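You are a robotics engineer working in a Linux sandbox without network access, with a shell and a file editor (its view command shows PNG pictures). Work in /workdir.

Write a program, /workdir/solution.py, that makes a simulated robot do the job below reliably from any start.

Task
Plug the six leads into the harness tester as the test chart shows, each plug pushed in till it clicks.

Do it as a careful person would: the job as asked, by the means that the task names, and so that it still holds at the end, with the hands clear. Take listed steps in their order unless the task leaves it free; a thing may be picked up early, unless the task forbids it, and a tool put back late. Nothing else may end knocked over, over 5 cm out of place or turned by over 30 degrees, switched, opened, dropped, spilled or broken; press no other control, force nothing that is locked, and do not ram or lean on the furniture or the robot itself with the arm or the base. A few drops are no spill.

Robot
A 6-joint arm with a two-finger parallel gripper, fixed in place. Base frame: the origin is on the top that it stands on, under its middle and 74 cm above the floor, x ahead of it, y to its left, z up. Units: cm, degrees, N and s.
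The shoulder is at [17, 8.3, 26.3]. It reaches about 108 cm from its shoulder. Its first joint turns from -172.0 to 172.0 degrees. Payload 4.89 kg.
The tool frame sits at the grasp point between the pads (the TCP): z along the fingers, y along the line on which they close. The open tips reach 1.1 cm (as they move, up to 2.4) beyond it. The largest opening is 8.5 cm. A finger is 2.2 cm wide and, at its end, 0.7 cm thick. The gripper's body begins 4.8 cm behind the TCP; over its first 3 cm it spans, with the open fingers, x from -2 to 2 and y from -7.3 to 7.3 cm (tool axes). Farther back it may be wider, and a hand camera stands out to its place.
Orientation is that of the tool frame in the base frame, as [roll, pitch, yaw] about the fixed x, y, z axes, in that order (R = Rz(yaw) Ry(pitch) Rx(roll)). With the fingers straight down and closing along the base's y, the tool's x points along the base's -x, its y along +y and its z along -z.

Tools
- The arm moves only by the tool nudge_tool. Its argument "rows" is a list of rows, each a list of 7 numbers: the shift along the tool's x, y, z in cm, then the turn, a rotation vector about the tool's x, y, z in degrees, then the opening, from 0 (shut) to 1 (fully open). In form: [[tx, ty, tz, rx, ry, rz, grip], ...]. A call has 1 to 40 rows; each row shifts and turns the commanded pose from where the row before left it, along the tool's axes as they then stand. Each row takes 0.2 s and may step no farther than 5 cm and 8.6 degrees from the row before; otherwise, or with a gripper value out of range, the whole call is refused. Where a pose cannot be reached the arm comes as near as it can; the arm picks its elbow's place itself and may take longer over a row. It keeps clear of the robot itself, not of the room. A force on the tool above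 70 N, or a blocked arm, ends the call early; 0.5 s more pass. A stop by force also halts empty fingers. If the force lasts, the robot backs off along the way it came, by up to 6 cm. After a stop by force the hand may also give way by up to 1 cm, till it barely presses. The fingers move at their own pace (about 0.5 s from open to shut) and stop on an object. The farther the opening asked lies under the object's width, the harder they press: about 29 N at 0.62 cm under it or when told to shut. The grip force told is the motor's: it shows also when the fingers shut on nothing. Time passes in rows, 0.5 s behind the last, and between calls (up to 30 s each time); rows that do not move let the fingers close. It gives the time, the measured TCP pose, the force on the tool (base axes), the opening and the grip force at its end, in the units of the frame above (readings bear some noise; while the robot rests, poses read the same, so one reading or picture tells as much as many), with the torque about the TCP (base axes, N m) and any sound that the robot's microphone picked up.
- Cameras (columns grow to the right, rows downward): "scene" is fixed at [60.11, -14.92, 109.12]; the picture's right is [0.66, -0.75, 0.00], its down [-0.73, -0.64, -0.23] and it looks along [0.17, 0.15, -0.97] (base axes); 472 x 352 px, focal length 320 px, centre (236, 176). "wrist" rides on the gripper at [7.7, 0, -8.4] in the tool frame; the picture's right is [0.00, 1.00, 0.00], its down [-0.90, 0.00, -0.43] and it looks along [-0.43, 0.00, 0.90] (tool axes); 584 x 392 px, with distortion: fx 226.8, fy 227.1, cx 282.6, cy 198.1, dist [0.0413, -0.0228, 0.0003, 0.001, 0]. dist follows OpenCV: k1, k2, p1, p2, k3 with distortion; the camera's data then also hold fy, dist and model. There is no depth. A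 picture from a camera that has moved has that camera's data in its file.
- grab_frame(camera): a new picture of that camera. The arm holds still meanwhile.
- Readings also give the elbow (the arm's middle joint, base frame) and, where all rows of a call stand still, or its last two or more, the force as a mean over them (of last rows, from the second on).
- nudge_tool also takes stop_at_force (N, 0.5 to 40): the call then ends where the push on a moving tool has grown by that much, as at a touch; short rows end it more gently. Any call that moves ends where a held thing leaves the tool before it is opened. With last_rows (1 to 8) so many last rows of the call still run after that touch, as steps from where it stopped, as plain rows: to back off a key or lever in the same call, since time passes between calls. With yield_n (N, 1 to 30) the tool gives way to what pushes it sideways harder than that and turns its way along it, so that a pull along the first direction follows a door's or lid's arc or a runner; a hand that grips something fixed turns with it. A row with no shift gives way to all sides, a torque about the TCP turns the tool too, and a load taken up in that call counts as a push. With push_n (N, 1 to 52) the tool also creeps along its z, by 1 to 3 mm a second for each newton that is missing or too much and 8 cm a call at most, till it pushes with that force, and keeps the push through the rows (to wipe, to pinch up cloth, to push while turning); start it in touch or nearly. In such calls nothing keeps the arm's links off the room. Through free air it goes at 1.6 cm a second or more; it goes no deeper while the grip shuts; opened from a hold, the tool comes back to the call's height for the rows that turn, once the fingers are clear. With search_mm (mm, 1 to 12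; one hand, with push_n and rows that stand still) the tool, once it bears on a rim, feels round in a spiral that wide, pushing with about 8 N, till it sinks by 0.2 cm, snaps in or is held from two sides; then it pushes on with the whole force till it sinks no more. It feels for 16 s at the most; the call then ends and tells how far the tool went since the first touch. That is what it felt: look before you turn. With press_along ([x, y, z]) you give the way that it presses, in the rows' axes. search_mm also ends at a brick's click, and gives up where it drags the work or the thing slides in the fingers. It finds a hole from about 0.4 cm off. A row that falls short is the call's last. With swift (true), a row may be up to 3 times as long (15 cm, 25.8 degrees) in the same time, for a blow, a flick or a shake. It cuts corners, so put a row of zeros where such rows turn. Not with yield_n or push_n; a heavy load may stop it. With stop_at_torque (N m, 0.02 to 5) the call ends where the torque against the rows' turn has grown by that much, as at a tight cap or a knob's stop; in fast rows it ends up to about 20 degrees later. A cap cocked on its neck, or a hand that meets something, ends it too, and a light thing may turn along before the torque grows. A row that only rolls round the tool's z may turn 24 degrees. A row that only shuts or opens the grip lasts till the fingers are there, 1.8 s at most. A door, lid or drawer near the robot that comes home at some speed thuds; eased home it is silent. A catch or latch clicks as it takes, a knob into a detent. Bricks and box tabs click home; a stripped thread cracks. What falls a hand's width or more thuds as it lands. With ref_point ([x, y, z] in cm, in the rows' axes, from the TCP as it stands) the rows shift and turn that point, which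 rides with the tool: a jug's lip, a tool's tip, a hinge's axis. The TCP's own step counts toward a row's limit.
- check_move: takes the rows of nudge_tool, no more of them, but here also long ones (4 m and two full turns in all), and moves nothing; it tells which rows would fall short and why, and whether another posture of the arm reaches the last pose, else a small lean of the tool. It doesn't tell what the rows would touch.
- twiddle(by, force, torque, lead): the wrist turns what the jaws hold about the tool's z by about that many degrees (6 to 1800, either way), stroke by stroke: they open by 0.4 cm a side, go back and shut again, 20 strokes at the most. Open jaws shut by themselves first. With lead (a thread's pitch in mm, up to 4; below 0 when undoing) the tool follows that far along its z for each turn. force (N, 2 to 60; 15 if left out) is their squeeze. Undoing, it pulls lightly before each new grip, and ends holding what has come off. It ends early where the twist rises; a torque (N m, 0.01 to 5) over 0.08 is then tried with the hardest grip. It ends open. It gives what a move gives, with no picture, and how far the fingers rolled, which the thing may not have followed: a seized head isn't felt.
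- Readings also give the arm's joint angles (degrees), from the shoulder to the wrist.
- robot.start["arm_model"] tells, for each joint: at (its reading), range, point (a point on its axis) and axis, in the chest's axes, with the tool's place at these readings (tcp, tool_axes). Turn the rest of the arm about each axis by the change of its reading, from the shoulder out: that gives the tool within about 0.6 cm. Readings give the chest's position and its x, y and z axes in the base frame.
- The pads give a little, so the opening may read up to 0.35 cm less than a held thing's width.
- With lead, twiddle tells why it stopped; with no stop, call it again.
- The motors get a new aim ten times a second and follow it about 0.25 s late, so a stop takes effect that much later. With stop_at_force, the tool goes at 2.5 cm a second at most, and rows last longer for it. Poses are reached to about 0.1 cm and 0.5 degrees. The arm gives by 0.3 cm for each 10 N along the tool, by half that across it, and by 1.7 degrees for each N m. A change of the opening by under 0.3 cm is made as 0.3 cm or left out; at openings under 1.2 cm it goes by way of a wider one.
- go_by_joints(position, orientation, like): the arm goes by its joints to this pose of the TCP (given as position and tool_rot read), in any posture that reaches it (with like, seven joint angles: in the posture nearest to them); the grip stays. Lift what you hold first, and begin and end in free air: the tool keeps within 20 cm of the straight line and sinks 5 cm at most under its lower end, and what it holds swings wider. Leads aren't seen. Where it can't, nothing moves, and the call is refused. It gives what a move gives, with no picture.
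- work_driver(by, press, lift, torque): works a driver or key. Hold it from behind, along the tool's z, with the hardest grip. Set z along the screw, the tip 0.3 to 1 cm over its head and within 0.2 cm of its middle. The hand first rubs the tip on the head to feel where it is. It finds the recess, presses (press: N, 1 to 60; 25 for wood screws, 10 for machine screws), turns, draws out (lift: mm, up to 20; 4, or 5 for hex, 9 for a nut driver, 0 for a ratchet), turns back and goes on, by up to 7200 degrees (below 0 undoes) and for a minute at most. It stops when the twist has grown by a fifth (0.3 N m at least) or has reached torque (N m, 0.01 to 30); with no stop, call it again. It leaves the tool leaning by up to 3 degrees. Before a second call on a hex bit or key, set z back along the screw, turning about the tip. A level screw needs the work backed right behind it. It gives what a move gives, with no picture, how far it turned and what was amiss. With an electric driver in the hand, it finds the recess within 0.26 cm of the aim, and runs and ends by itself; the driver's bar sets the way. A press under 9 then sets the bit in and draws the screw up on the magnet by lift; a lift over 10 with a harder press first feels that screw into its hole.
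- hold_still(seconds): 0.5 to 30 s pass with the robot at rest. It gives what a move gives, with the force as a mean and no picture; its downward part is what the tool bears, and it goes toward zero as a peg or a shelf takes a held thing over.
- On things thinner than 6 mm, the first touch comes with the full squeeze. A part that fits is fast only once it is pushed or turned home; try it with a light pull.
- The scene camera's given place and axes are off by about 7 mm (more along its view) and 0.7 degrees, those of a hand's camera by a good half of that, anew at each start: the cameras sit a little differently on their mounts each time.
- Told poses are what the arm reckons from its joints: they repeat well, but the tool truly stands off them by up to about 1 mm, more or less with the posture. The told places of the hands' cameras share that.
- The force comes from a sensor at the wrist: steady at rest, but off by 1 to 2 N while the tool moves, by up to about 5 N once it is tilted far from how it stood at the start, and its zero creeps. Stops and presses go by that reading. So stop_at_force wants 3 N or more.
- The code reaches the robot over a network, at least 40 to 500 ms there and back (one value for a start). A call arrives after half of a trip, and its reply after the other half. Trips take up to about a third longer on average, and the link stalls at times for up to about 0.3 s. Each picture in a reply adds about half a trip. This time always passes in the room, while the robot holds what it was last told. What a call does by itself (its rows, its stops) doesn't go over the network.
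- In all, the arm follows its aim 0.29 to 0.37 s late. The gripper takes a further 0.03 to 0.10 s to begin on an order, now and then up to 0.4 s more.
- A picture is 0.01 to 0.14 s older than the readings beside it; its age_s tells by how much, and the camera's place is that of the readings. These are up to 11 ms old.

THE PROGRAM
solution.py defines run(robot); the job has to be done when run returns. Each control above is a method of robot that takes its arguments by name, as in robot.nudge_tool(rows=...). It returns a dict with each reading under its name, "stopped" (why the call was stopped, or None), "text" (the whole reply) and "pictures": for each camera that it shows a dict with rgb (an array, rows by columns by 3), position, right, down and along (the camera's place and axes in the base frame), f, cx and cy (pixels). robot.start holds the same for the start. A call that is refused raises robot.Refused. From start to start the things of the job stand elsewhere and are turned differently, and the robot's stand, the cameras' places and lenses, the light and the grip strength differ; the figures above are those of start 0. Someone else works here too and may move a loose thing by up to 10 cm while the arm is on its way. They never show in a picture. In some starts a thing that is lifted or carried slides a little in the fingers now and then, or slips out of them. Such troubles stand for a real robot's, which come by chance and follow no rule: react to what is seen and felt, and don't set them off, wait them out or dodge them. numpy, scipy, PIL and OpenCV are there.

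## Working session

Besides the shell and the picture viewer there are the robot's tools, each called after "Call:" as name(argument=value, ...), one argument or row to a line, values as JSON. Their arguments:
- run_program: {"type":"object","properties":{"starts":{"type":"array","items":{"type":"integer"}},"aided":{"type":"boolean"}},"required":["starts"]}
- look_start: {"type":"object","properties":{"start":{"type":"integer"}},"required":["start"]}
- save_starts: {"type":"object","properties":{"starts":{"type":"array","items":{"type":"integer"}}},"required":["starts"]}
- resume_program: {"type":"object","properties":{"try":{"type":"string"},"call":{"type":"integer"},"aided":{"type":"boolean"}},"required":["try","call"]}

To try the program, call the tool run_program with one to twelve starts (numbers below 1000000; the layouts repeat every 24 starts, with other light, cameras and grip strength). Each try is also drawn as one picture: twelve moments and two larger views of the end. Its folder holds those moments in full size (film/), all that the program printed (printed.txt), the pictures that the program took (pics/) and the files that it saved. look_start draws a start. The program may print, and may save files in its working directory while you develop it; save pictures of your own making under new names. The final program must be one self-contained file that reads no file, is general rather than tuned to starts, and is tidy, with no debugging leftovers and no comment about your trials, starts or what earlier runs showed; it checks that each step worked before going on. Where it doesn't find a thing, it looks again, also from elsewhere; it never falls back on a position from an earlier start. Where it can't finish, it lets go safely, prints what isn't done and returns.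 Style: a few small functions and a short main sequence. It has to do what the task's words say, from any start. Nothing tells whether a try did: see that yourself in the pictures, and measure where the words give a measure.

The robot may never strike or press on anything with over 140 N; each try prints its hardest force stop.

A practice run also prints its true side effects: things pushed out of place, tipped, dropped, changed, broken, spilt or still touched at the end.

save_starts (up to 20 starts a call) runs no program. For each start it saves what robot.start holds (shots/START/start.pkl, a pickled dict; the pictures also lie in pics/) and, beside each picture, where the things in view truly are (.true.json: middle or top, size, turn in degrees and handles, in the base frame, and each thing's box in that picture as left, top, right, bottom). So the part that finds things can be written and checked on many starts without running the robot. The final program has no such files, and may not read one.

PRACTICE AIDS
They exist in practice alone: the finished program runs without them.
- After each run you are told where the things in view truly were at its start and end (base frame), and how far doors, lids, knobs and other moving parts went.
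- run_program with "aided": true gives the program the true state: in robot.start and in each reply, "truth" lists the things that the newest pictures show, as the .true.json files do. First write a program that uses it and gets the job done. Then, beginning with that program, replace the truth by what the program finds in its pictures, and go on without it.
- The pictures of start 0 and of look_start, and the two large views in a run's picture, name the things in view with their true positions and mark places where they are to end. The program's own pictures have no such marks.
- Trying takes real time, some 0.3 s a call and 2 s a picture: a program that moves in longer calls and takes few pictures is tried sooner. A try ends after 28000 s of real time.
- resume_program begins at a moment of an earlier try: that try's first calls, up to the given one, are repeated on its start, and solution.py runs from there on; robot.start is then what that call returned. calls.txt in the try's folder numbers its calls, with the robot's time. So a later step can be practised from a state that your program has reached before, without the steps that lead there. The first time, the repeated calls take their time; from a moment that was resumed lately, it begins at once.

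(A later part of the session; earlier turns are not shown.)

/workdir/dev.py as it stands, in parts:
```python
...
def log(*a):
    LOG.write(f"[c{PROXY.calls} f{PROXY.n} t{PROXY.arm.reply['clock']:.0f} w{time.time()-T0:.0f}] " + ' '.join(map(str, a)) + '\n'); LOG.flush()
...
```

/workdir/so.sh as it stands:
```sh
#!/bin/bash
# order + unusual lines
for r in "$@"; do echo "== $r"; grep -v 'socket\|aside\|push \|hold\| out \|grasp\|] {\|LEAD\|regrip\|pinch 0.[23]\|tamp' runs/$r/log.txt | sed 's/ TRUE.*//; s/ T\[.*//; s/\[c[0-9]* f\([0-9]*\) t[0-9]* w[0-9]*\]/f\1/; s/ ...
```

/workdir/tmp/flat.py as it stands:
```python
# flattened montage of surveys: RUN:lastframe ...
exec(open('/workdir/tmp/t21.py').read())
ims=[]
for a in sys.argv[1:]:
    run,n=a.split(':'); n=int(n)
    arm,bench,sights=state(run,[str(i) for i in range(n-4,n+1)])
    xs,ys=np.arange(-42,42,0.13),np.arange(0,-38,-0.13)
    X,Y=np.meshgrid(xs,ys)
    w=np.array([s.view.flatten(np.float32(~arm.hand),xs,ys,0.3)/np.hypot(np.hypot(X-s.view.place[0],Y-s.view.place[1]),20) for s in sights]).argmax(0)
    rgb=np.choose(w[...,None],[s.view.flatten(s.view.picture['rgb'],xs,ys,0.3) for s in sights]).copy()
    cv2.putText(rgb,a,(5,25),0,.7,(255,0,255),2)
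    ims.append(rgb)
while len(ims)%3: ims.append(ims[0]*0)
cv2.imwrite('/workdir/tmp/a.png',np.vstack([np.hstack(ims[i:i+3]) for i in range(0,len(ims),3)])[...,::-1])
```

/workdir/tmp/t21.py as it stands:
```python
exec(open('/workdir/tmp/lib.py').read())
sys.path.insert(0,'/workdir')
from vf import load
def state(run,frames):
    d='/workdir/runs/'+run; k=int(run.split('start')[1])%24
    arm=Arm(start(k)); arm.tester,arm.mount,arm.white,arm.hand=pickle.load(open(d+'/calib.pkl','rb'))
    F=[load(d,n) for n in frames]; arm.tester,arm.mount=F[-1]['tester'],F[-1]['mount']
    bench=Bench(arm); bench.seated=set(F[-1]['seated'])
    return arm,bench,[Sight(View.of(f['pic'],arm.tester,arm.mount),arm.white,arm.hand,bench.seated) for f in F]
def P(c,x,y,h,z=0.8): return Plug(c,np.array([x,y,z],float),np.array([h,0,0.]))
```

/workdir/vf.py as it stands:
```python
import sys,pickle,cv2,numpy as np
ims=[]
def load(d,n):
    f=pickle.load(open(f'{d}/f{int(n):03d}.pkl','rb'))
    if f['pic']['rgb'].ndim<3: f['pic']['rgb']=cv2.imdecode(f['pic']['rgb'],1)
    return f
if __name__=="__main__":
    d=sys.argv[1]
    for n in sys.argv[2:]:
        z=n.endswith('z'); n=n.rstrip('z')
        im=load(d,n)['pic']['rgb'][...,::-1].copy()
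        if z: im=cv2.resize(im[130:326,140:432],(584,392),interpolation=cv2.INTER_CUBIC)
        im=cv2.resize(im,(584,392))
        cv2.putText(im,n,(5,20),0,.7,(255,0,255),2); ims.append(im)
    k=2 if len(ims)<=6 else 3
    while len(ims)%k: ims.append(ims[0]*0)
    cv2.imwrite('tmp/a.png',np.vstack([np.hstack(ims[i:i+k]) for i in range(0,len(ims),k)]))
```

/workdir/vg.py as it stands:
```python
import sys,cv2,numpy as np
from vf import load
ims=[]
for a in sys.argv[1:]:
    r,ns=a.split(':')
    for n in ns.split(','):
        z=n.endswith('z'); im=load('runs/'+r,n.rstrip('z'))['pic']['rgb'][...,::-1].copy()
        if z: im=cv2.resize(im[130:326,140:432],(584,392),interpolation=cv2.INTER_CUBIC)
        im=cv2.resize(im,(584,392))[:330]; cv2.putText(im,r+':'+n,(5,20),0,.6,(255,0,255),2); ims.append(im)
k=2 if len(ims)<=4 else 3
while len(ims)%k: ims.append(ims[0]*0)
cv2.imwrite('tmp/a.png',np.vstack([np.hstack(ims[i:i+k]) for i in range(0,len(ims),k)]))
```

Call:
run_program(
  starts=[567,591,615,639,563,587,560,556,552,554,569,564],
  aided=true,
)

```text
start 567: the program ran to its end; ended at 1138 s after 522 calls; force stops 0; side effects: none; picture: runs/057_start567/film.png
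truly, at the start (base frame, cm): red lead middle [85.0, 1.0, 0.3]; red plug middle [80.5, 12.6, 0.8], turned 8.0 degrees; red plug middle [86.0, 13.4, 0.8], turned 8.0 degrees; blue lead middle [36.8, -1.7, 0.3]; blue plug middle [40.1, 10.2, 0.8], turned -29.0 degrees; blue plug middle [45.0, 7.5, 0.8], turned -29.0 degrees; yellow lead middle [105.4, 1.5, 0.4]; yellow plug middle [110.3, 12.9, 0.8], turned -11.0 degrees; white lead middle [52.7, 0.7, 0.3]; white plug middle [52.8, 13.1, 0.8], turned -13.0 degrees; white plug middle [58.2, 11.8, 0.8], turned -13.0 degrees; orange lead middle [67.0, 1.7, 0.3]; orange plug middle [65.5, 14.0, 0.8], turned -6.0 degrees; orange plug middle [71.1, 13.4, 0.8], turned -6.0 degrees; black lead middle [100.9, 3.6, 0.5]
truly, at the end (base frame, cm): red lead middle [67.6, 10.0, 2.4]; red plug middle [51.5, 18.1, 4.6], turned 0.0 degrees; red plug middle [83.7, 18.1, 4.5], turned 0.0 degrees; blue lead middle [67.8, 7.7, 2.5]; blue plug middle [55.7, 18.1, 4.6], turned 0.0 degrees; blue plug middle [79.5, 18.1, 4.6], turned 0.0 degrees; yellow lead middle [76.0, 9.8, 3.3]; yellow plug middle [92.1, 18.1, 4.6], turned 180.0 degrees; yellow plug middle [59.9, 18.1, 4.6], turned -180.0 degrees; white lead middle [80.2, 9.8, 3.3]; white plug middle [64.1, 18.1, 4.6], turned 0.0 degrees; white plug middle [96.3, 18.1, 4.6], turned 0.0 degrees; orange lead middle [84.4, 9.7, 3.2]; orange plug middle [68.3, 18.1, 4.6], turned 0.0 degrees; orange plug middle [100.5, 18.1, 4.6], turned 0.0 degrees; black lead middle [80.2, 6.8, 2.1]
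All twelve plugs have clicked in and sit as the chart shows.

start 591: the program ran to its end; ended at 1160 s after 522 calls; force stops 0; side effects: none; picture: runs/057_start591/film.png
truly, at the start (base frame, cm): red lead middle [85.0, 1.0, 0.3]; red plug middle [80.5, 12.6, 0.8], turned 8.0 degrees; red plug middle [86.0, 13.4, 0.8], turned 8.0 degrees; blue lead middle [36.8, -1.7, 0.3]; blue plug middle [40.1, 10.2, 0.8], turned -29.0 degrees; blue plug middle [45.0, 7.5, 0.8], turned -29.0 degrees; yellow lead middle [105.4, 1.5, 0.4]; white lead middle [52.7, 0.7, 0.3]; white plug middle [52.8, 13.1, 0.8], turned -13.0 degrees; white plug middle [58.2, 11.8, 0.8], turned -13.0 degrees; orange lead middle [67.0, 1.7, 0.3]; orange plug middle [65.5, 14.0, 0.8], turned -6.0 degrees; orange plug middle [71.1, 13.4, 0.8], turned -6.0 degrees; black lead middle [100.9, 3.6, 0.5]
truly, at the end (base frame, cm): red lead middle [67.6, 10.0, 2.4]; red plug middle [51.5, 18.1, 4.6], turned 0.0 degrees; red plug middle [83.7, 18.1, 4.6], turned 0.0 degrees; blue lead middle [67.7, 7.7, 2.5]; blue plug middle [55.7, 18.1, 4.6], turned 0.0 degrees; blue plug middle [79.5, 18.1, 4.6], turned 0.0 degrees; yellow lead middle [76.0, 9.8, 3.4]; yellow plug middle [92.1, 18.1, 4.6], turned 180.0 degrees; yellow plug middle [59.9, 18.1, 4.6], turned -180.0 degrees; white lead middle [80.2, 9.8, 3.3]; white plug middle [64.1, 18.1, 4.6], turned 0.0 degrees; white plug middle [96.3, 18.1, 4.6], turned 0.0 degrees; orange lead middle [84.4, 9.7, 3.2]; orange plug middle [68.3, 18.1, 4.6], turned 0.0 degrees; orange plug middle [100.5, 18.1, 4.6], turned 0.0 degrees; black lead middle [80.2, 6.8, 2.1]
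All twelve plugs have clicked in and sit as the chart shows.

start 615: the program ran to its end; ended at 1188 s after 544 calls; force stops 0; side effects: none; picture: runs/057_start615/film.png
truly, at the start (base frame, cm): red lead middle [85.0, 1.0, 0.3]; red plug middle [80.5, 12.6, 0.8], turned 8.0 degrees; red plug middle [86.0, 13.4, 0.8], turned 8.0 degrees; blue lead middle [36.8, -1.7, 0.3]; blue plug middle [40.1, 10.2, 0.8], turned -29.0 degrees; blue plug middle [45.0, 7.5, 0.8], turned -29.0 degrees; yellow lead middle [105.4, 1.5, 0.4]; yellow plug middle [104.9, 13.9, 0.9], turned -8.0 degrees; yellow plug middle [110.3, 12.9, 0.8], turned -11.0 degrees; white lead middle [52.7, 0.7, 0.3]; white plug middle [52.8, 13.1, 0.8], turned -13.0 degrees; white plug middle [58.2, 11.8, 0.8], turned -13.0 degrees; orange lead middle [67.0, 1.7, 0.3]; orange plug middle [65.5, 14.0, 0.8], turned -6.0 degrees; orange plug middle [71.1, 13.4, 0.8], turned -6.0 degrees; black lead middle [100.9, 3.5, 0.5]
truly, at the end (base frame, cm): red lead middle [67.6, 10.0, 2.4]; red plug middle [51.5, 18.1, 4.6], turned 0.0 degrees; red plug middle [83.7, 18.1, 4.6], turned 0.0 degrees; blue lead middle [67.8, 7.7, 2.5]; blue plug middle [55.7, 18.1, 4.6], turned 0.0 degrees; blue plug middle [79.5, 18.1, 4.6], turned 0.0 degrees; yellow lead middle [76.0, 9.8, 3.4]; yellow plug middle [92.1, 18.1, 4.6], turned 180.0 degrees; yellow plug middle [59.9, 18.1, 4.6], turned -180.0 degrees; white lead middle [80.2, 9.7, 3.3]; white plug middle [64.1, 18.1, 4.6], turned 0.0 degrees; white plug middle [96.3, 18.1, 4.6], turned 0.0 degrees; orange lead middle [84.4, 9.7, 3.2]; orange plug middle [68.3, 18.1, 4.6], turned 0.0 degrees; orange plug middle [100.5, 18.1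, 4.6], turned 0.0 degrees; black lead middle [80.2, 6.7, 2.1]
All twelve plugs have clicked in and sit as the chart shows.

start 639: the program ran to its end; ended at 1180 s after 533 calls; force stops 0; side effects: none; picture: runs/057_start639/film.png
truly, at the start (base frame, cm): red lead middle [85.0, 1.0, 0.3]; red plug middle [80.5, 12.6, 0.8], turned 8.0 degrees; red plug middle [86.0, 13.4, 0.8], turned 8.0 degrees; blue lead middle [36.8, -1.7, 0.3]; blue plug middle [40.1, 10.2, 0.8], turned -29.0 degrees; blue plug middle [45.0, 7.5, 0.8], turned -29.0 degrees; yellow lead middle [105.4, 1.5, 0.4]; yellow plug middle [104.9, 13.9, 0.9], turned -8.0 degrees; yellow plug middle [110.3, 12.9, 0.8], turned -11.0 degrees; white lead middle [52.7, 0.7, 0.3]; white plug middle [52.8, 13.1, 0.8], turned -13.0 degrees; white plug middle [58.2, 11.8, 0.8], turned -13.0 degrees; orange lead middle [67.0, 1.7, 0.3]; orange plug middle [65.5, 14.0, 0.8], turned -6.0 degrees; orange plug middle [71.1, 13.4, 0.8], turned -6.0 degrees; black lead middle [100.9, 3.5, 0.5]
truly, at the end (base frame, cm): red lead middle [67.7, 10.1, 2.3]; red plug middle [51.5, 18.1, 4.6], turned 0.0 degrees; red plug middle [83.7, 18.1, 4.6], turned 0.0 degrees; blue lead middle [67.7, 7.7, 2.5]; blue plug middle [55.7, 18.1, 4.6], turned 0.0 degrees; blue plug middle [79.5, 18.1, 4.6], turned 0.0 degrees; yellow lead middle [75.9, 10.0, 2.8]; yellow plug middle [92.1, 18.1, 4.6], turned 180.0 degrees; yellow plug middle [59.9, 18.1, 4.6], turned -180.0 degrees; white lead middle [80.2, 9.8, 3.1]; white plug middle [64.1, 18.1, 4.6], turned 0.0 degrees; white plug middle [96.3, 18.1, 4.6], turned 0.0 degrees; orange lead middle [84.4, 9.8, 3.0]; orange plug middle [68.3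, 18.1, 4.6], turned 0.0 degrees; orange plug middle [100.5, 18.1, 4.6], turned 0.0 degrees; black lead middle [80.2, 6.8, 2.0]
All twelve plugs have clicked in and sit as the chart shows.

start 563: the program ran to its end; ended at 1221 s after 558 calls; force stops 0; side effects: none; picture: runs/057_start563/film.png
truly, at the start (base frame, cm): red lead middle [82.1, 2.3, 0.3]; red plug middle [81.0, 14.6, 0.8], turned -8.0 degrees; red plug middle [86.5, 13.8, 0.8], turned -8.0 degrees; blue lead middle [40.4, 0.8, 0.3]; blue plug middle [39.3, 13.2, 0.8], turned -8.0 degrees; blue plug middle [44.8, 12.4, 0.8], turned -8.0 degrees; yellow lead middle [99.4, -7.0, 0.5]; yellow plug middle [103.2, 4.4, 0.8], turned -38.0 degrees; yellow plug middle [109.0, 1.6, 0.8], turned -33.0 degrees; white lead middle [56.0, -1.6, 0.3]; white plug middle [52.6, 10.3, 0.8], turned 3.0 degrees; white plug middle [58.2, 10.6, 0.8], turned 3.0 degrees; orange lead middle [69.2, 0.4, 0.3]; orange plug middle [65.6, 12.3, 0.8], turned 4.0 degrees; orange plug middle [71.2, 12.6, 0.8], turned 4.0 degrees; black lead middle [98.4, -7.6, 0.5]
truly, at the end (base frame, cm): red lead middle [67.6, 10.1, 2.3]; red plug middle [51.5, 18.1, 4.6], turned 0.0 degrees; red plug middle [83.7, 18.1, 4.6], turned 0.0 degrees; blue lead middle [68.0, 8.7, 4.2]; blue plug middle [79.5, 18.1, 4.6], turned 0.0 degrees; blue plug middle [55.7, 18.1, 4.6], turned 0.0 degrees; yellow lead middle [75.8, 10.0, 2.4]; yellow plug middle [59.9, 18.1, 4.6], turned 0.0 degrees; yellow plug middle [92.1, 18.1, 4.5], turned 0.0 degrees; white lead middle [80.2, 9.8, 3.1]; white plug middle [64.1, 18.1, 4.6], turned 0.0 degrees; white plug middle [96.3, 18.1, 4.6], turned 0.0 degrees; orange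 lead middle [84.1, 9.8, 3.0]; orange plug middle [68.3, 18.1, 4.6], turned 0.0 degrees; orange plug middle [100.5, 18.1, 4.6], turned 0.0 degrees; black lead middle [76.6, 10.3, 3.4]
All twelve plugs have clicked in and sit as the chart shows.

start 587: the program ran to its end; ended at 1174 s after 525 calls; force stops 0; side effects: none; picture: runs/057_start587/film.png
truly, at the start (base frame, cm): red lead middle [82.1, 2.3, 0.3]; red plug middle [81.0, 14.6, 0.8], turned -8.0 degrees; red plug middle [86.5, 13.8, 0.8], turned -8.0 degrees; blue lead middle [40.4, 0.8, 0.3]; blue plug middle [39.3, 13.2, 0.8], turned -8.0 degrees; blue plug middle [44.8, 12.4, 0.8], turned -8.0 degrees; yellow lead middle [99.4, -7.0, 0.5]; yellow plug middle [103.2, 4.4, 0.8], turned -38.0 degrees; yellow plug middle [109.0, 1.6, 0.8], turned -33.0 degrees; white lead middle [56.0, -1.6, 0.3]; white plug middle [52.6, 10.3, 0.8], turned 3.0 degrees; white plug middle [58.2, 10.6, 0.8], turned 3.0 degrees; orange lead middle [69.2, 0.4, 0.3]; orange plug middle [65.6, 12.3, 0.8], turned 4.0 degrees; orange plug middle [71.2, 12.6, 0.8], turned 4.0 degrees; black lead middle [98.4, -7.6, 0.5]
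truly, at the end (base frame, cm): red lead middle [67.6, 10.0, 2.5]; red plug middle [51.5, 18.1, 4.6], turned 0.0 degrees; red plug middle [83.7, 18.1, 4.6], turned 0.0 degrees; blue lead middle [67.8, 7.7, 2.6]; blue plug middle [55.7, 18.1, 4.6], turned 0.0 degrees; blue plug middle [79.5, 18.1, 4.6], turned 0.0 degrees; yellow lead middle [76.0, 9.8, 3.0]; yellow plug middle [59.9, 18.1, 4.6], turned 0.0 degrees; yellow plug middle [92.1, 18.0, 4.7], turned 0.0 degrees; white lead middle [80.2, 9.7, 3.4]; white plug middle [64.1, 18.1, 4.6], turned 0.0 degrees; white plug middle [96.3, 18.1, 4.6], turned 0.0 degrees; orange lead middle [84.3, 9.7, 3.2]; orange plug middle [68.3, 18.1, 4.6], turned 0.0 degrees; orange plug middle [100.5, 18.1, 4.6], turned 0.0 degrees; black lead middle [80.1, 8.3, 2.4]
All twelve plugs have clicked in and sit as the chart shows.

start 560: the program ran to its end; ended at 1219 s after 552 calls; force stops 0; side effects: none; picture: runs/057_start560/film.png
truly, at the start (base frame, cm): red lead middle [51.8, -3.5, 0.4]; red plug middle [46.1, -14.5, 0.8], turned 139.0 degrees; red plug middle [41.9, -10.9, 0.8], turned 139.0 degrees; blue lead middle [73.7, -41.4, 0.3]; blue plug middle [70.6, -53.4, 0.8], turned 152.0 degrees; yellow lead middle [41.2, 20.7, 0.3]; yellow plug middle [36.9, 9.1, 0.8], turned 146.0 degrees; yellow plug middle [32.2, 12.2, 0.8], turned 146.0 degrees; white lead middle [74.4, -12.7, 0.4]; white plug middle [71.9, -24.8, 0.8], turned 155.0 degrees; white plug middle [66.8, -22.5, 0.9], turned 157.0 degrees; orange lead middle [62.7, -18.9, 0.3]; orange plug middle [52.6, -26.2, 0.8], turned 113.0 degrees; orange plug middle [50.4, -21.1, 0.8], turned 113.0 degrees; black lead middle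 [51.4, 1.1, 0.4]; black plug middle [39.5, -3.8, 0.8], turned 103.0 degrees
truly, at the end (base frame, cm): red lead middle [58.2, -23.0, 2.8]; red plug middle [41.1, -17.3, 4.6], turned -45.0 degrees; red plug middle [63.9, -40.0, 4.6], turned -45.0 degrees; blue lead middle [59.8, -21.2, 2.6]; blue plug middle [61.0, -37.1, 4.6], turned 135.0 degrees; blue plug middle [44.1, -20.3, 4.6], turned 135.0 degrees; yellow lead middle [52.6, -16.8, 3.5]; yellow plug middle [58.0, -34.1, 4.6], turned 135.0 degrees; yellow plug middle [35.2, -11.4, 4.6], turned 135.0 degrees; white lead middle [49.4, -14.0, 3.3]; white plug middle [55.0, -31.1, 4.6], turned 135.0 degrees; white plug middle [32.2, -8.4, 4.6], turned 135.0 degrees; orange lead middle [46.4, -11.1, 2.4]; orange plug middle [52.0, -28.2, 4.6], turned 135.0 degrees; orange plug middle [29.3, -5.4, 4.6], turned 135.0 degrees; black lead middle [51.6, -11.7, 2.2]
All twelve plugs have clicked in and sit as the chart shows.

start 556: the program ran to its end; ended at 1222 s after 496 calls; force stops 0; side effects: none; picture: runs/057_start556/film.png
truly, at the start (base frame, cm): red lead middle [87.5, -4.0, 0.3]; red plug middle [78.3, 4.4, 0.8], turned 35.0 degrees; red plug middle [82.9, 7.6, 0.8], turned 35.0 degrees; blue lead middle [38.5, 4.5, 0.3]; blue plug middle [42.2, 16.3, 0.8], turned -31.0 degrees; blue plug middle [47.1, 13.4, 0.8], turned -31.0 degrees; yellow lead middle [103.6, 5.0, 0.3]; yellow plug middle [105.0, 17.3, 0.8], turned -19.0 degrees; yellow plug middle [110.3, 15.4, 0.8], turned -19.0 degrees; white lead middle [52.9, -7.2, 0.3]; white plug middle [56.6, 4.6, 0.8], turned -30.0 degrees; white plug middle [61.4, 1.8, 0.8], turned -30.0 degrees; orange lead middle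 [64.5, 0.9, 0.3]; orange plug middle [59.7, 12.4, 0.8], turned -28.0 degrees; orange plug middle [64.7, 9.8, 0.8], turned -28.0 degrees; black lead middle [85.0, 3.7, 0.9]
truly, at the end (base frame, cm): red lead middle [67.6, 10.0, 2.2]; red plug middle [51.5, 18.1, 4.6], turned 0.0 degrees; red plug middle [83.7, 18.1, 4.6], turned 0.0 degrees; blue lead middle [67.8, 7.7, 2.8]; blue plug middle [55.7, 18.1, 4.6], turned 0.0 degrees; blue plug middle [79.5, 18.1, 4.6], turned 0.0 degrees; yellow lead middle [75.9, 9.6, 3.7]; yellow plug middle [59.9, 18.1, 4.6], turned 0.0 degrees; yellow plug middle [92.1, 18.1, 4.6], turned 0.0 degrees; white lead middle [80.1, 9.7, 3.4]; white plug middle [64.1, 18.1, 4.6], turned 0.0 degrees; white plug middle [96.3, 18.1, 4.6], turned 0.0 degrees; orange lead middle [84.9, 10.8, 2.6]; orange plug middle [68.3, 18.1, 4.6], turned 0.0 degrees; orange plug middle [100.5, 18.1, 4.6], turned 0.0 degrees; black lead middle [80.5, 6.7, 2.2]
All twelve plugs have clicked in and sit as the chart shows.

start 552: the program ran to its end; ended at 1080 s after 461 calls; force stops 0; side effects: none; picture: runs/057_start552/film.png
truly, at the start (base frame, cm): red lead middle [87.7, 4.2, 0.3]; red plug middle [79.6, 13.5, 0.8], turned 27.0 degrees; red plug middle [84.5, 16.2, 0.8], turned 28.0 degrees; blue lead middle [45.6, -8.7, 0.3]; blue plug middle [44.7, 3.7, 0.8], turned -9.0 degrees; blue plug middle [50.3, 2.8, 0.8], turned -9.0 degrees; yellow lead middle [100.0, -0.8, 0.3]; yellow plug middle [102.4, 11.4, 0.8], turned -24.0 degrees; yellow plug middle [107.5, 9.0, 0.8], turned -24.0 degrees; white lead middle [62.9, -6.7, 0.3]; white plug middle [57.2, 4.3, 0.8], turned 14.0 degrees; white plug middle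 [62.7, 5.7, 0.8], turned 14.0 degrees; orange lead middle [68.0, 1.7, 0.3]; orange plug middle [67.0, 14.6, 0.8], turned -28.0 degrees; orange plug middle [72.0, 11.9, 0.8], turned -28.0 degrees; black lead middle [90.7, -3.2, 0.4]
truly, at the end (base frame, cm): red lead middle [67.6, 10.0, 2.4]; red plug middle [51.5, 18.1, 4.6], turned 0.0 degrees; red plug middle [83.7, 18.1, 4.6], turned 0.0 degrees; blue lead middle [67.8, 7.7, 2.6]; blue plug middle [55.7, 18.1, 4.6], turned 0.0 degrees; blue plug middle [79.5, 18.1, 4.6], turned 0.0 degrees; yellow lead middle [76.0, 9.7, 3.2]; yellow plug middle [59.9, 18.1, 4.6], turned 0.0 degrees; yellow plug middle [92.1, 18.1, 4.6], turned 0.0 degrees; white lead middle [80.2, 9.9, 3.4]; white plug middle [64.1, 18.1, 4.6], turned 0.0 degrees; white plug middle [96.3, 18.1, 4.6], turned 0.0 degrees; orange lead middle [84.6, 9.8, 3.1]; orange plug middle [68.3, 18.1, 4.6], turned 0.0 degrees; orange plug middle [100.5, 18.1, 4.6], turned 0.0 degrees; black lead middle [80.1, 6.8, 2.1]
All twelve plugs have clicked in and sit as the chart shows.

start 554: the program crashed; ended at 2800 s after 1309 calls; force stops 0; side effects: ht orange a is still touched; picture: runs/057_start554/film.png
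truly, at the start (base frame, cm): red lead middle [83.2, 3.5, 0.3]; blue lead middle [35.6, 2.6, 0.3]; blue plug middle [39.5, 14.4, 0.8], turned -31.0 degrees; blue plug middle [44.3, 11.5, 0.8], turned -31.0 degrees; yellow lead middle [97.0, -11.2, 0.3]; white lead middle [65.4, -7.1, 0.5]; white plug middle [57.6, 2.6, 0.8], turned 27.0 degrees; white plug middle [62.8, 5.1, 0.8], turned 25.0 degrees; orange lead middle [65.2, -3.7, 0.4]; orange plug middle [70.4, 7.5, 0.8], turned -37.0 degrees; orange plug middle [74.9, 4.1, 0.8], turned -37.0 degrees; black lead middle [97.7, 2.7, 0.4]; black plug middle [98.5, 12.9, 0.8], turned 9.0 degrees; black plug middle [104.1, 13.8, 0.8], turned 9.0 degrees; test chart middle [72.1, 42.4, 18.5], turned 1.0 degrees
truly, at the end (base frame, cm): red lead middle [67.1, 10.5, 2.3]; blue lead middle [35.6, 2.7, 0.3]; yellow lead middle [75.7, 9.6, 2.4]; white lead middle [52.8, -6.3, 0.5]; white plug middle [51.0, 6.7, 0.8], turned -161.0 degrees; white plug middle [45.4, 3.0, 0.8], turned -160.0 degrees; orange lead middle [90.9, 2.7, 1.4]; orange plug middle [71.7, 0.0, 0.8], turned 87.0 degrees; black lead middle [80.6, 7.2, 1.4]; black plug middle [75.9, 2.0, 1.3], turned -17.0 degrees; test chart middle [72.1, 42.4, 18.5], turned 1.0 degrees
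Traceback (most recent call last):
  File "solution.py", line 1825, in run
    plug_all(bench)
    ~~~~~~~~^^^^^^^
  File "solution.py", line 1800, in plug_all
    if not all(plug_in(bench, colour) for _ in range(2) if bench.open_sockets(colour)):
           ~~~^^^^^^^^^^^^^^^^^^^^^^^^^^^^^^^^^^^^^^^^^^^^^^^^^^^^^^^^^^^^^^^^^^^^^^^^
  File "solution.py", line 1800, in <genexpr>
    if not all(plug_in(bench, colour) for _ in range(2) if bench.open_sockets(colour)):
               ~~~~~~~^^^^^^^^^^^^^^^
  File "solution.py", line 1671, in plug_in
    insert(bench, grasp, sights, socket)
    ~~~~~~^^^^^^^^^^^^^^^^^^^^^^^^^^^^^^
  File "solution.py", line 1414, in insert
    grasp = slide_out(bench, pick_up(bench, grasp), sights)
                             ~~~~~~~^^^^^^^^^^^^^^
  File "solution.py", line 1392, in pick_up
    again = has_moved and regrip(bench, grasp, held.plug)
                          ~~~~~~^^^^^^^^^^^^^^^^^^^^^^^^^
  File "solution.py", line 1377, in regrip
    bench.arm.grip(0.0)
    ~~~~~~~~~~~~~~^^^^^
  File "solution.py", line 245, in grip
    self.reply = self.call("nudge_tool", rows=[[0, 0, 0, 0, 0, 0, opening / FULL_OPEN]])
                 ~~~~~~~~~^^^^^^^^^^^^^^^^^^^^^^^^^^^^^^^^^^^^^^^^^^^^^^^^^^^^^^^^^^^^^^
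  File "solution.py", line 214, in call
    reply = getattr(self.robot, control)(**arguments)
  File "solution.py", line 1746, in call
    if r.get('clock', 0) > CAP: log('CAPPED', sorted(set(COLOUR_OF) - s.bench.seated)); raise RuntimeError('cap')
                                                                                        ^^^^^^^^^^^^^^^^^^^^^^^^^
RuntimeError: cap

start 569: the program ran to its end; ended at 2154 s after 1142 calls; force stops 0; side effects: none; picture: runs/057_start569/film.png
truly, at the start (base frame, cm): red lead middle [86.1, 0.7, 0.3]; blue lead middle [43.4, 2.9, 0.3]; blue plug middle [39.7, 14.7, 0.8], turned 4.0 degrees; blue plug middle [45.3, 15.1, 0.8], turned 4.0 degrees; yellow lead middle [102.2, -14.0, 0.0]; yellow plug middle [101.2, -2.4, 0.9], turned -14.0 degrees; yellow plug middle [106.0, -1.9, 0.8], turned -4.0 degrees; white lead middle [62.1, -4.4, 0.3]; white plug middle [57.4, 7.0, 0.8], turned 9.0 degrees; white plug middle [62.9, 7.9, 0.8], turned 9.0 degrees; orange lead middle [71.0, 3.7, 0.3]; orange plug middle [65.7, 15.0, 0.8], turned 12.0 degrees; orange plug middle [71.2, 16.1, 0.8], turned 12.0 degrees; black lead middle [95.2, -5.1, 0.5]; black plug middle [94.5, 7.0, 0.8], turned 15.0 degrees
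truly, at the end (base frame, cm): red lead middle [69.9, 12.2, 3.4]; red plug middle [51.5, 18.1, 4.6], turned 1.0 degrees; red plug middle [83.7, 18.1, 4.6], turned 0.0 degrees; blue lead middle [67.7, 7.7, 2.4]; blue plug middle [55.7, 18.1, 4.6], turned 0.0 degrees; blue plug middle [79.5, 18.1, 4.6], turned 0.0 degrees; yellow lead middle [76.0, 10.0, 2.5]; yellow plug middle [59.9, 18.1, 4.6], turned 0.0 degrees; yellow plug middle [92.1, 18.1, 4.6], turned 0.0 degrees; white lead middle [80.2, 9.8, 2.9]; white plug middle [64.1, 18.1, 4.6], turned 0.0 degrees; white plug middle [96.3, 18.1, 4.6], turned 0.0 degrees; orange lead middle [84.4, 9.9, 2.7]; orange plug middle [68.3, 18.1, 4.6], turned 0.0 degrees; orange plug middle [100.5, 18.1, 4.6], turned 0.0 degrees; black lead middle [80.5, 11.2, 2.7]
All twelve plugs have clicked in and sit as the chart shows.

start 564: the program ran to its end; ended at 1007 s after 486 calls; force stops 0; side effects: none; picture: runs/057_start564/film.png
truly, at the start (base frame, cm): red lead middle [80.0, 2.0, 0.8]; red plug middle [79.3, 15.0, 0.8], turned -4.0 degrees; red plug middle [85.6, 12.5, 0.8], turned -12.0 degrees; blue lead middle [42.7, -1.7, 0.3]; blue plug middle [42.1, 10.6, 0.8], turned -10.0 degrees; blue plug middle [47.6, 9.7, 0.8], turned -10.0 degrees; yellow lead middle [101.4, 5.4, 0.3]; yellow plug middle [105.7, 17.1, 0.8], turned -33.0 degrees; yellow plug middle [110.4, 14.0, 0.8], turned -33.0 degrees; white lead middle [58.8, 3.2, 0.3]; white plug middle [57.3, 15.5, 0.8], turned -6.0 degrees; white plug middle [62.9, 14.9, 0.8], turned -6.0 degrees; orange lead middle [75.8, -5.7, 0.3]; orange plug middle [70.9, 5.6, 0.8], turned 11.0 degrees; orange plug middle [76.3, 6.7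, 0.8], turned 8.0 degrees; black lead middle [87.4, -6.2, 0.3]
truly, at the end (base frame, cm): red lead middle [67.6, 10.1, 2.3]; red plug middle [51.5, 18.1, 4.6], turned 0.0 degrees; red plug middle [83.7, 18.1, 4.6], turned 0.0 degrees; blue lead middle [67.7, 7.7, 2.5]; blue plug middle [55.7, 18.1, 4.6], turned 0.0 degrees; blue plug middle [79.5, 18.1, 4.6], turned 0.0 degrees; yellow lead middle [75.9, 9.6, 3.5]; yellow plug middle [59.9, 18.1, 4.6], turned 0.0 degrees; yellow plug middle [92.1, 18.1, 4.6], turned 0.0 degrees; white lead middle [80.2, 9.9, 3.3]; white plug middle [64.1, 18.1, 4.6], turned 0.0 degrees; white plug middle [96.3, 18.1, 4.6], turned 0.0 degrees; orange lead middle [84.4, 10.0, 2.4]; orange plug middle [68.3, 18.1, 4.6], turned 0.0 degrees; orange plug middle [100.5, 18.1, 4.6], turned 0.0 degrees; black lead middle [80.2, 6.7, 2.2]
All twelve plugs have clicked in and sit as the chart shows.
```

```bash
cd /workdir; W=125 ./so.sh 057_start554 | head -120
```

```text
== 057_start554
f12 OVER [(orange, white), (white, orange), (white, orange), (white, orange)] [(white, array([ -5., -32., 3]), np.float64(0.6
f12 LIFT white [ -5.2 -31.8 2.5] [13 0 5] 0.61 0.37
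f12 lane [-24 -28 3] [90 0 5] 0.37
f17 OVER [] []
f22 ORDER red0.0 bla0.0 yel0.4<bla ora1.0(drag [ -4 -21]) whi0.3(drag [-31 -15]) blu0.2
f22 hook end False p[-20.91 -32.38 2.71] a[ 19.3 0 -12.1] F[-0.4 -0.7 -0.2]
f27 ORDER red0.0 yel0.0 bla0.2 ora1.0(drag [ -4 -21]) whi0.0 blu0.0
f27 hook end False p[-12.84 -39.89 2.19] a[-16.6 0.1 -11.9] F[-0.1 -0.3 0.4]
f32 ORDER red0.0 yel0.0 bla0.2 ora0.7 whi0.0 blu0.0
f35 red A1 [ 4.09 -3.92] [1.3] 0.83 0.21
f40 red B2 [ 2.41 -10.56] [-42.9] 0.84 0.21
f47 ORDER yel0.0 bla0.2 ora0.4 whi0.0 blu0.0
f50 yellow A3 [ 18.86 -18.41] [-3.3] 0.89 0.34
f55 yellow B4 [ 10.2 -21.52] [-92.6] 0.9 0.08
f62 ORDER bla0.0 ora0.0 whi0.0 blu0.0
f74 black A6 [ 3.05 -12.81] [-67.9] 0.42 2.16
f76 pull black 2.51 0.83 [] [-14.1 -15.1 2.8] [36 0 5] lift 0.7 by [-7.5 5.1]
f88 black B3 [ -0.58 -11.91] [-60.4] 0.73 1.43
f90 pull black nose 0.89 0.3 [] [ 0.2 -11.5 2.8] [-60 0 22] lift 0.3 by [-0.4 4.7]
f90 pinch 1.89
f102 black B3 [-1 -9.37 0.88] [-42.3 0 -6.7] 0.75 1.67
f104 pull black nose 0.99 0.6 [] [-0.7 -9.2 2.9] [-56 0 15] lift 0.3 by [-1.8 4.3]
f104 pinch 1.92
f104 pull stopped p[-2.45 -4.96 2.97] a[-22.8 0.2 15.6] F[ 2.2 -0.3 -0.8]
f116 black B3 [-2.02 -7.4 1.11] [-24.9 0 -7.2] 0.57 1.33 
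f118 lay down [-4.9 -7.7 0.8] [-16] True
f130 black A6 [-5.41 -6.88 1.14] [ 1.8 -0 -11.9] 0.83 0.4
f135 black B3 [-2.78 -8.06] [-30.3 15 -1.1] 0.69 0.4 
f137 failed the gave way in the fingers at B3
f137 lay down [-2.7 -8 0.8] [-31 15 -1] True
f137 !gave way in the fingers at B3
f146 black B3 [ 5.76 -5.43] [110.5] 0.68 None
f148 pull black nose 2.3 1.65 [] [ 3.5 -6.9 2.9] [111 -18 0] lift 0.3 by [-2.8 -3.7]
f148 pinch 1.0
f148 pull stopped p[ 0.71 -10.55 2.86] a[122.9 -0.5 -0.2] F[1.9 0 1 ]
f152 black B3 [ 3.88 -7.55] [112.2] 0.55 2.04
f154 pull black 1.5 0.64 [] [ 1.8 -17.6 2.5] [33 0 5] lift 0.7 by [ -3.2 -12.1]
f154 pinch 0.41
f154 pull stopped p[ 0.35 -22.82 3.23] a[33.2 0.3 4.9] F[ 0.6 1.3 -0.4]
f162 black B3 [ -0.8 -11.13] [134.9] 0.41 1.9
f164 pull black 1.38 0.48 [] [ 0.1 -19.2 2.5] [7 0 5] lift 0.7 by [ 1.8 -8.8]
f164 pinch 0.41
f164 pull stopped p[ 1.15 -24.25 3.14] a[ 6.7 -0.1 5.1] F[-0 0.5 -0.6]
f176 black B3 [ -0.49 -12.58] [114.3] 0.69 0.91
f177 lay down [-0.3 -7 1.8] [ 94 -30 0] True
f189 black B3 [-0.06 -7.55 1.79] [107.3 -15.8 -14.7] 0.59 0.64
f190 !another lead is between the fingers with the black plug
f206 pull black 2.3 0.67 [] [ 5.1 -9.9 4.9] [12 0 5] lift 0.7 by [ -7.5 -17.5]
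f206 pull stopped p[ 3.03 -14.52 5.61] a[12.1 0.2 4.9] F[ 0.8 0.4 -0.8]
f218 black B3 [-0.25 -6.79 1.36] [ 90.7 0 -25.3] 0.72 0.89
f219 !black is not in its place between the fingers
f233 black B3 [-0.49 -7.02 1.29] [ 97.1 -0 -25.6] 0.7 1.07
f234 !black is not in its place between the fingers
f248 black B3 [-0.46 -7.18 1.86] [109.2 -26.1 -14.6] 0.47 1.61
f250 pull black 2.36 0.5 [] [ -2.5 -11.2 3 ] [24 0 25] lift 0.7 by [ 7.3 -12.1]
f250 pull stopped p[ -2.11 -11.64 3.73] a[26.8 -0.3 25.3] F[ 1.8 1.4 -1.4]
f262 black B3 [-0.33 -7.29 1.85] [108.5 -22.4 -14.8] 0.56 1.12
f263 !another lead is between the fingers with the black plug
f277 black B3 [-0.49 -7.19 1.68] [108.5 -25.5 -19.8] 0.55 1.43
f279 pull black 1.42 0.5 [] [ 4.1 -17.1 2.5] [8 0 5] lift 0.7 by [ 4 -11.9]
f279 pinch 0.18
f279 pull stopped p[ 6.16 -23.47 2.87] a[8.5 0 5 ] F[ 0.9 0.3 -1.3]
f291 black B3 [-0.19 -7.8 1.25] [ 62.7 -0 -18.6] 0.76 1.17
f291 !black is not between the fingers
f305 black B3 [-1.42 -7.89 0.88] [ 80.3 -0 -23.5] 0.64 0.79
f305 !black is not between the fingers
f319 black B3 [-2.78 -7.91 1.19] [ 92.2 -25.3 -14.2] 0.68 0.7
f319 !black is not between the fingers
f333 black B3 [-0.98 -6.35 0.96] [ 66.7 0 -28.2] 0.69 1.28
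f335 pull black 1.08 0.31 [] [ 5.6 -17.5 2.5] [19 0 5] lift 0.7 by [ 5.2 -13.1]
f335 pull stopped p[ 7.96 -23.48 3.2 ] a[18.3 0.4 5 ] F[-0.1 1.3 -1.5]
f347 black B3 [ 1.46 -7.82 1.72] [ 55.9 -15.5 -4.3] 0.86 0.57
f348 lay down [ -0.9 -20.3 1.8] [110 30 0] True
f351 black B3 [ -1.91 -18.58 1.13] [133 0 -3.5] 0.76 0.29
f352 lay down [ 3.4 -20.5 1.8] [152 30 0] True
f355 black B3 [ -0.49 -18.13 1.19] [135.5 0 -4.6] 0.76 0.27
f356 lay down [ -0.4 -21.5 1.8] [145 -30 0] True
f359 black B3 [ -2.65 -17.83] [125.3] 0.67 0.32
f360 lay down [ 2.4 -20.4 1.8] [146 30 0] True
f364 black B3 [ -0.42 -18.37 1.18] [137.6 0 -4.5] 0.76 0.19
f365 lay down [ -0.2 -21.8 1.8] [147 -30 0] True
f368 black B3 [ -2.71 -17.94 1.16] [125.2 0 -3 ] 0.77 0.33
f369 lay down [ 2.3 -20.5 1.8] [145 30 0] True
f372 black B3 [ -0.2 -18.51 1.21] [138.3 0 -4.9] 0.77 0.21
f373 lay down [ 1.9 -23.6 1.8] [157 30 0] True
f376 black B3 [ -0.27 -20.49 1.19] [150.7 0 -5 ] 0.75 0.0
f378 lay down [ 6.5 -19.1 1.8] [168 30 0] True
f384 black B3 [ 2.86 -18.22 1.4 ] [149.5 0 -6.5] 0.73 0.06
f386 lay down [ 9.1 -13.7 1.8] [155 30 0] True
f398 black B3 [ 4.14 -13.8 1.46] [141.1 0 -6.4] 0.74 0.23
f399 lay down [ 2.6 -19.6 1.8] [151 -30 0] True
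f402 black B3 [ 2.21 -18.93 1.34] [151.5 0 -6.5] 0.72 0.02
f404 lay down [ 2.7 -22.6 1.8] [157 30 0] True
f407 black B3 [ 3.12 -21.09 1.39] [172.4 15.3 -7.1] 0.74 0.0
f409 lay down [ 0.1 -22.9 1.8] [158 -30 0] True
f414 ORDER ora0.0 whi0.0 blu0.0
f417 orange B6 [ -8.75 -18.46] [-1.8] 0.76 1.28
f419 pull orange nose 0.69 0.45 [orange] [ -8 -16 2.6] [-16] lift 0.3 by [4.3 1.8]
f419 pinch 1.41
f422 orange B6 [ -4.8 -17.24] [-13.5] 0.85 1.43
f424 pull black nose 0.57 0.8 [black] [ -3.6 -21.3 2.6] [149] lift 0.3 by [ 1.6 -4.4]
f424 pinch 1.04
f424 pull stopped p[ -1.98 -25.55 2.85] a[154.3 0 0.4] F[ 0.7 0.7 -0.3]
f427 orange B6 [ -3.51 -20.27] [-10.9] 0.83 1.46
f428 !orange is not in its place between the fingers
f435 orange B6 [ -3.19 -19.3] [-13.4] 0.82 0.45
f440 orange A5 [ -4.33 -19.47] [86.4] 0.85 0.23
f441 CAPPED [A2, A4, A5, B1, B3, B5]
```

```bash
cd /workdir && python tmp/flat.py 057_start554:12 057_start554:17 057_start554:32 057_start554:47 057_start554:62 057_start554:414; cp tmp/a.png tmp/b.png; python vg.py 057_start554:63,73,74,87,134,145,175,346,358
```

```text
(no output)
```

View /workdir/tmp/b.png

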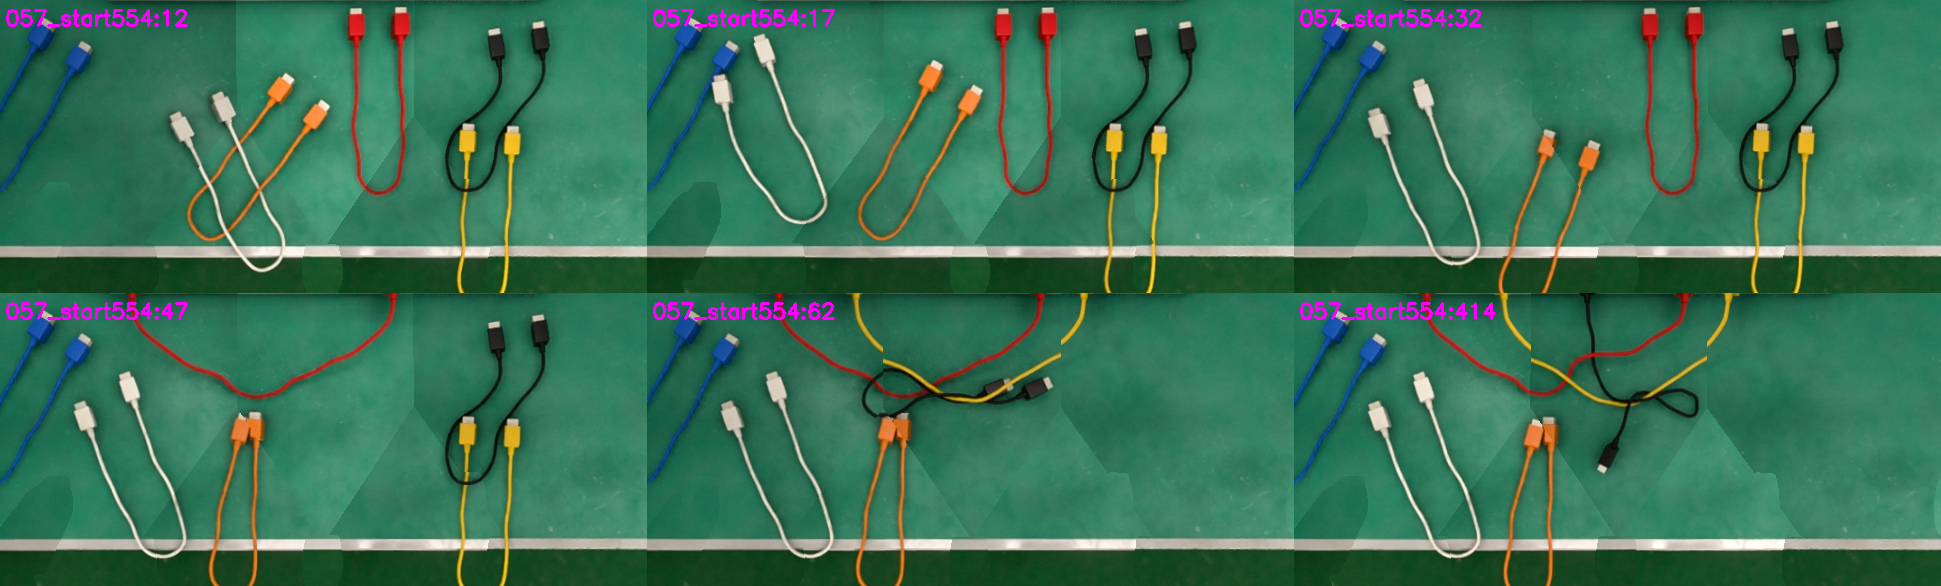

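View /workdir/tmp/a.png

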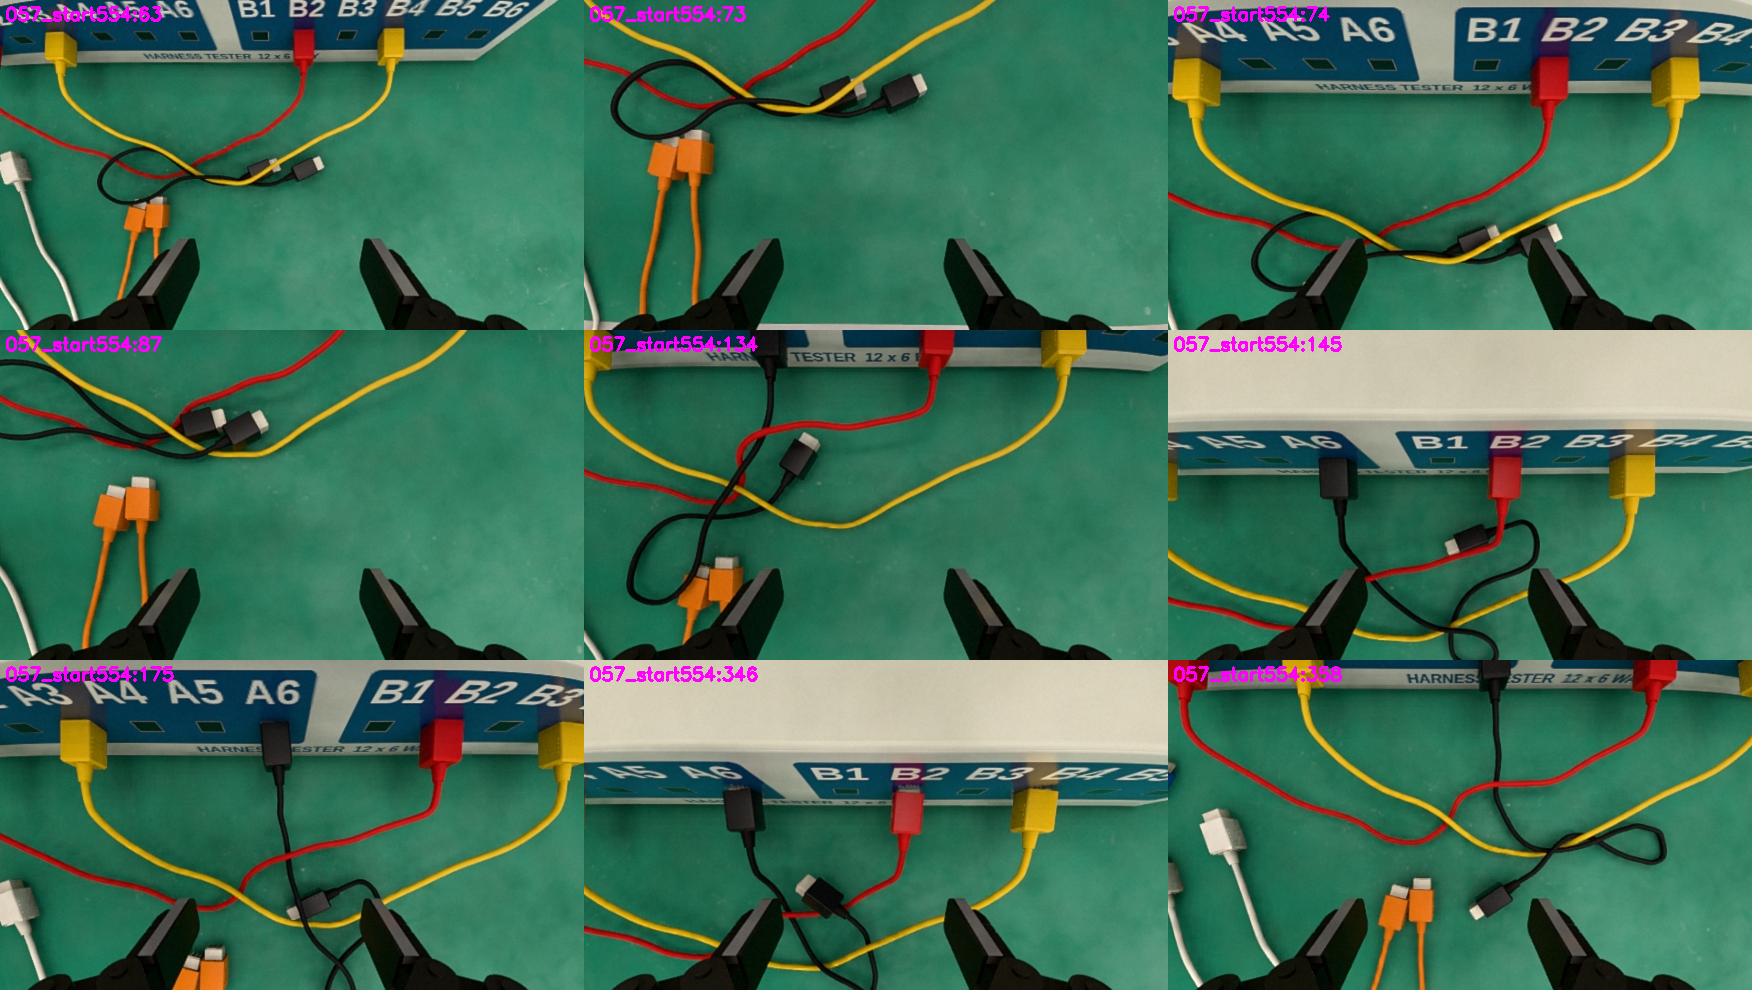

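```bash
cd /workdir && grep -n 'def trace_cable' -A24 p3_see.py; sed -n '/^def crossings/,/^def /p' p3_see.py; python - <<'E'
import glob,re
res=[]
for f in sorted(glob.glob('/workdir/runs/0[45]*/log.txt')):
    L=open(f).read().split('\n'); seq=''
    for i,l in enumerate(L):
        if 'lay down' in l and (re.search(r'\] -?30$',l) or re.search(r' -?30\. ',l.split(']')[2]+' ') and l.endswith('True')):
            for m in L[i+1:i+14]:
                g=re.search(r'\] grasp .* ([\d.]+) (True|False)$',m)
                if g: w=float(g.group(1)); seq+='F' if 1.8<w<2.1 else 's' if 1.5<w<=1.8 else '?'; break
    if seq: res.append(seq); print(f.split('/')[3],seq,end='; ')
s=''.join(res); print('\n',{c:s.count(c) for c in 'Fs?'})
E
```

```text
222:def trace_cable(sights, plug, length):
223-    """Points a centimetre apart on the cable behind a plug, each with its heading and how well it shows."""
224-    point = np.array([*plug.points([0, -2.2, 0])[:2], CABLE_Z])
225-    heading, bend, trail = plug.angles[0] + 180, 0.0, []
226-    for _ in range(length):
227-        bends = np.arange(-40.0, 41.0, 4.0)
228-        ways = np.radians(heading + bends[:, None] * np.linspace(1, 1.4, 8))
229-        ahead = point + np.cumsum(0.25 * np.stack([-np.sin(ways), np.cos(ways), 0 * ways], -1), axis=1)
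230-        seen = sum(s.shows(plug.colour, ahead) + 0.3 * s.shows("clutter", ahead) for s in sights)
231-        seen /= 1.3 * np.maximum(sum(s.shows("shown", ahead) for s in sights), 1)
232-        best = np.argmax(gaussian_filter1d(seen.mean(1), 1.5) - 0.002 * abs(bends - 0.6 * bend))
233-        point, bend = ahead[best, 3], bends[best]
234-        heading += bend
235-        trail.append((point, heading, seen[best, 2:5].mean()))
236-        if len(trail) > 4 and max(step[2] for step in trail[-5:]) < 0.35:
237-            break
238-    while trail and trail[-1][2] < 0.6:
239-        trail.pop()
240-    return trail
241-
242-
243-def clutter(sights, points, but=None):
244-    """The share of the points at which something may be, other than the lead of one colour."""
245-    bare = np.max([s.shows("bench", points) + (s.shows(f"about {but}", points) if but else 0) for s in sights], axis=0)
246-    return np.mean(np.max([s.shows("clutter", points) for s in sights], axis=0) * np.clip(1 - bare, 0, 1))
def crossings(sights, found):
    """The colours (upper, lower) at all crossings of the leads that some plugs belong to."""
    courses = [(plug.colour, course(sights, plug)) for plugs in found.values() for plug in plugs]
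    pairs = []
    for (one, line), (other, other_line) in itertools.combinations(courses, 2):
        apart = np.linalg.norm(line[:, None, :2] - other_line[:, :2], axis=2).min(1)
        while one != other and apart.min() < 0.12:
            at = line[apart.argmin()]
            pairs.append((one, other) if is_upper(sights, at, (line, other_line)) else (other, one))
            apart[np.linalg.norm(line - at, axis=1) < 1.5] = np.inf
    return pairs


def other_leads(sights, points, plug):
046_start347 sssFsss?ssssssssss?; 048_start370 F; 048_start373 sF; 050_start372 ss?s; 051_start392 ?; 051_start394 Fs?ss?; 051_start401 ?sF; 054_start418 sF; 054_start423 ?ssssssssssssssFssssssssssssssss; 054_start442 sF; 054_start467 ssF; 056_start487 FF; 056_start488 sssF; 056_start490 F; 056_start495 F; 056_start519 F; 056_start543 Fssss?; 057_start554 ssssssssssssF; 057_start567 F; 057_start569 F; 057_start587 sF; 057_start591 F; 057_start615 sF; 057_start639 F; 
 {'F': 23, 's': 79, '?': 9}
```

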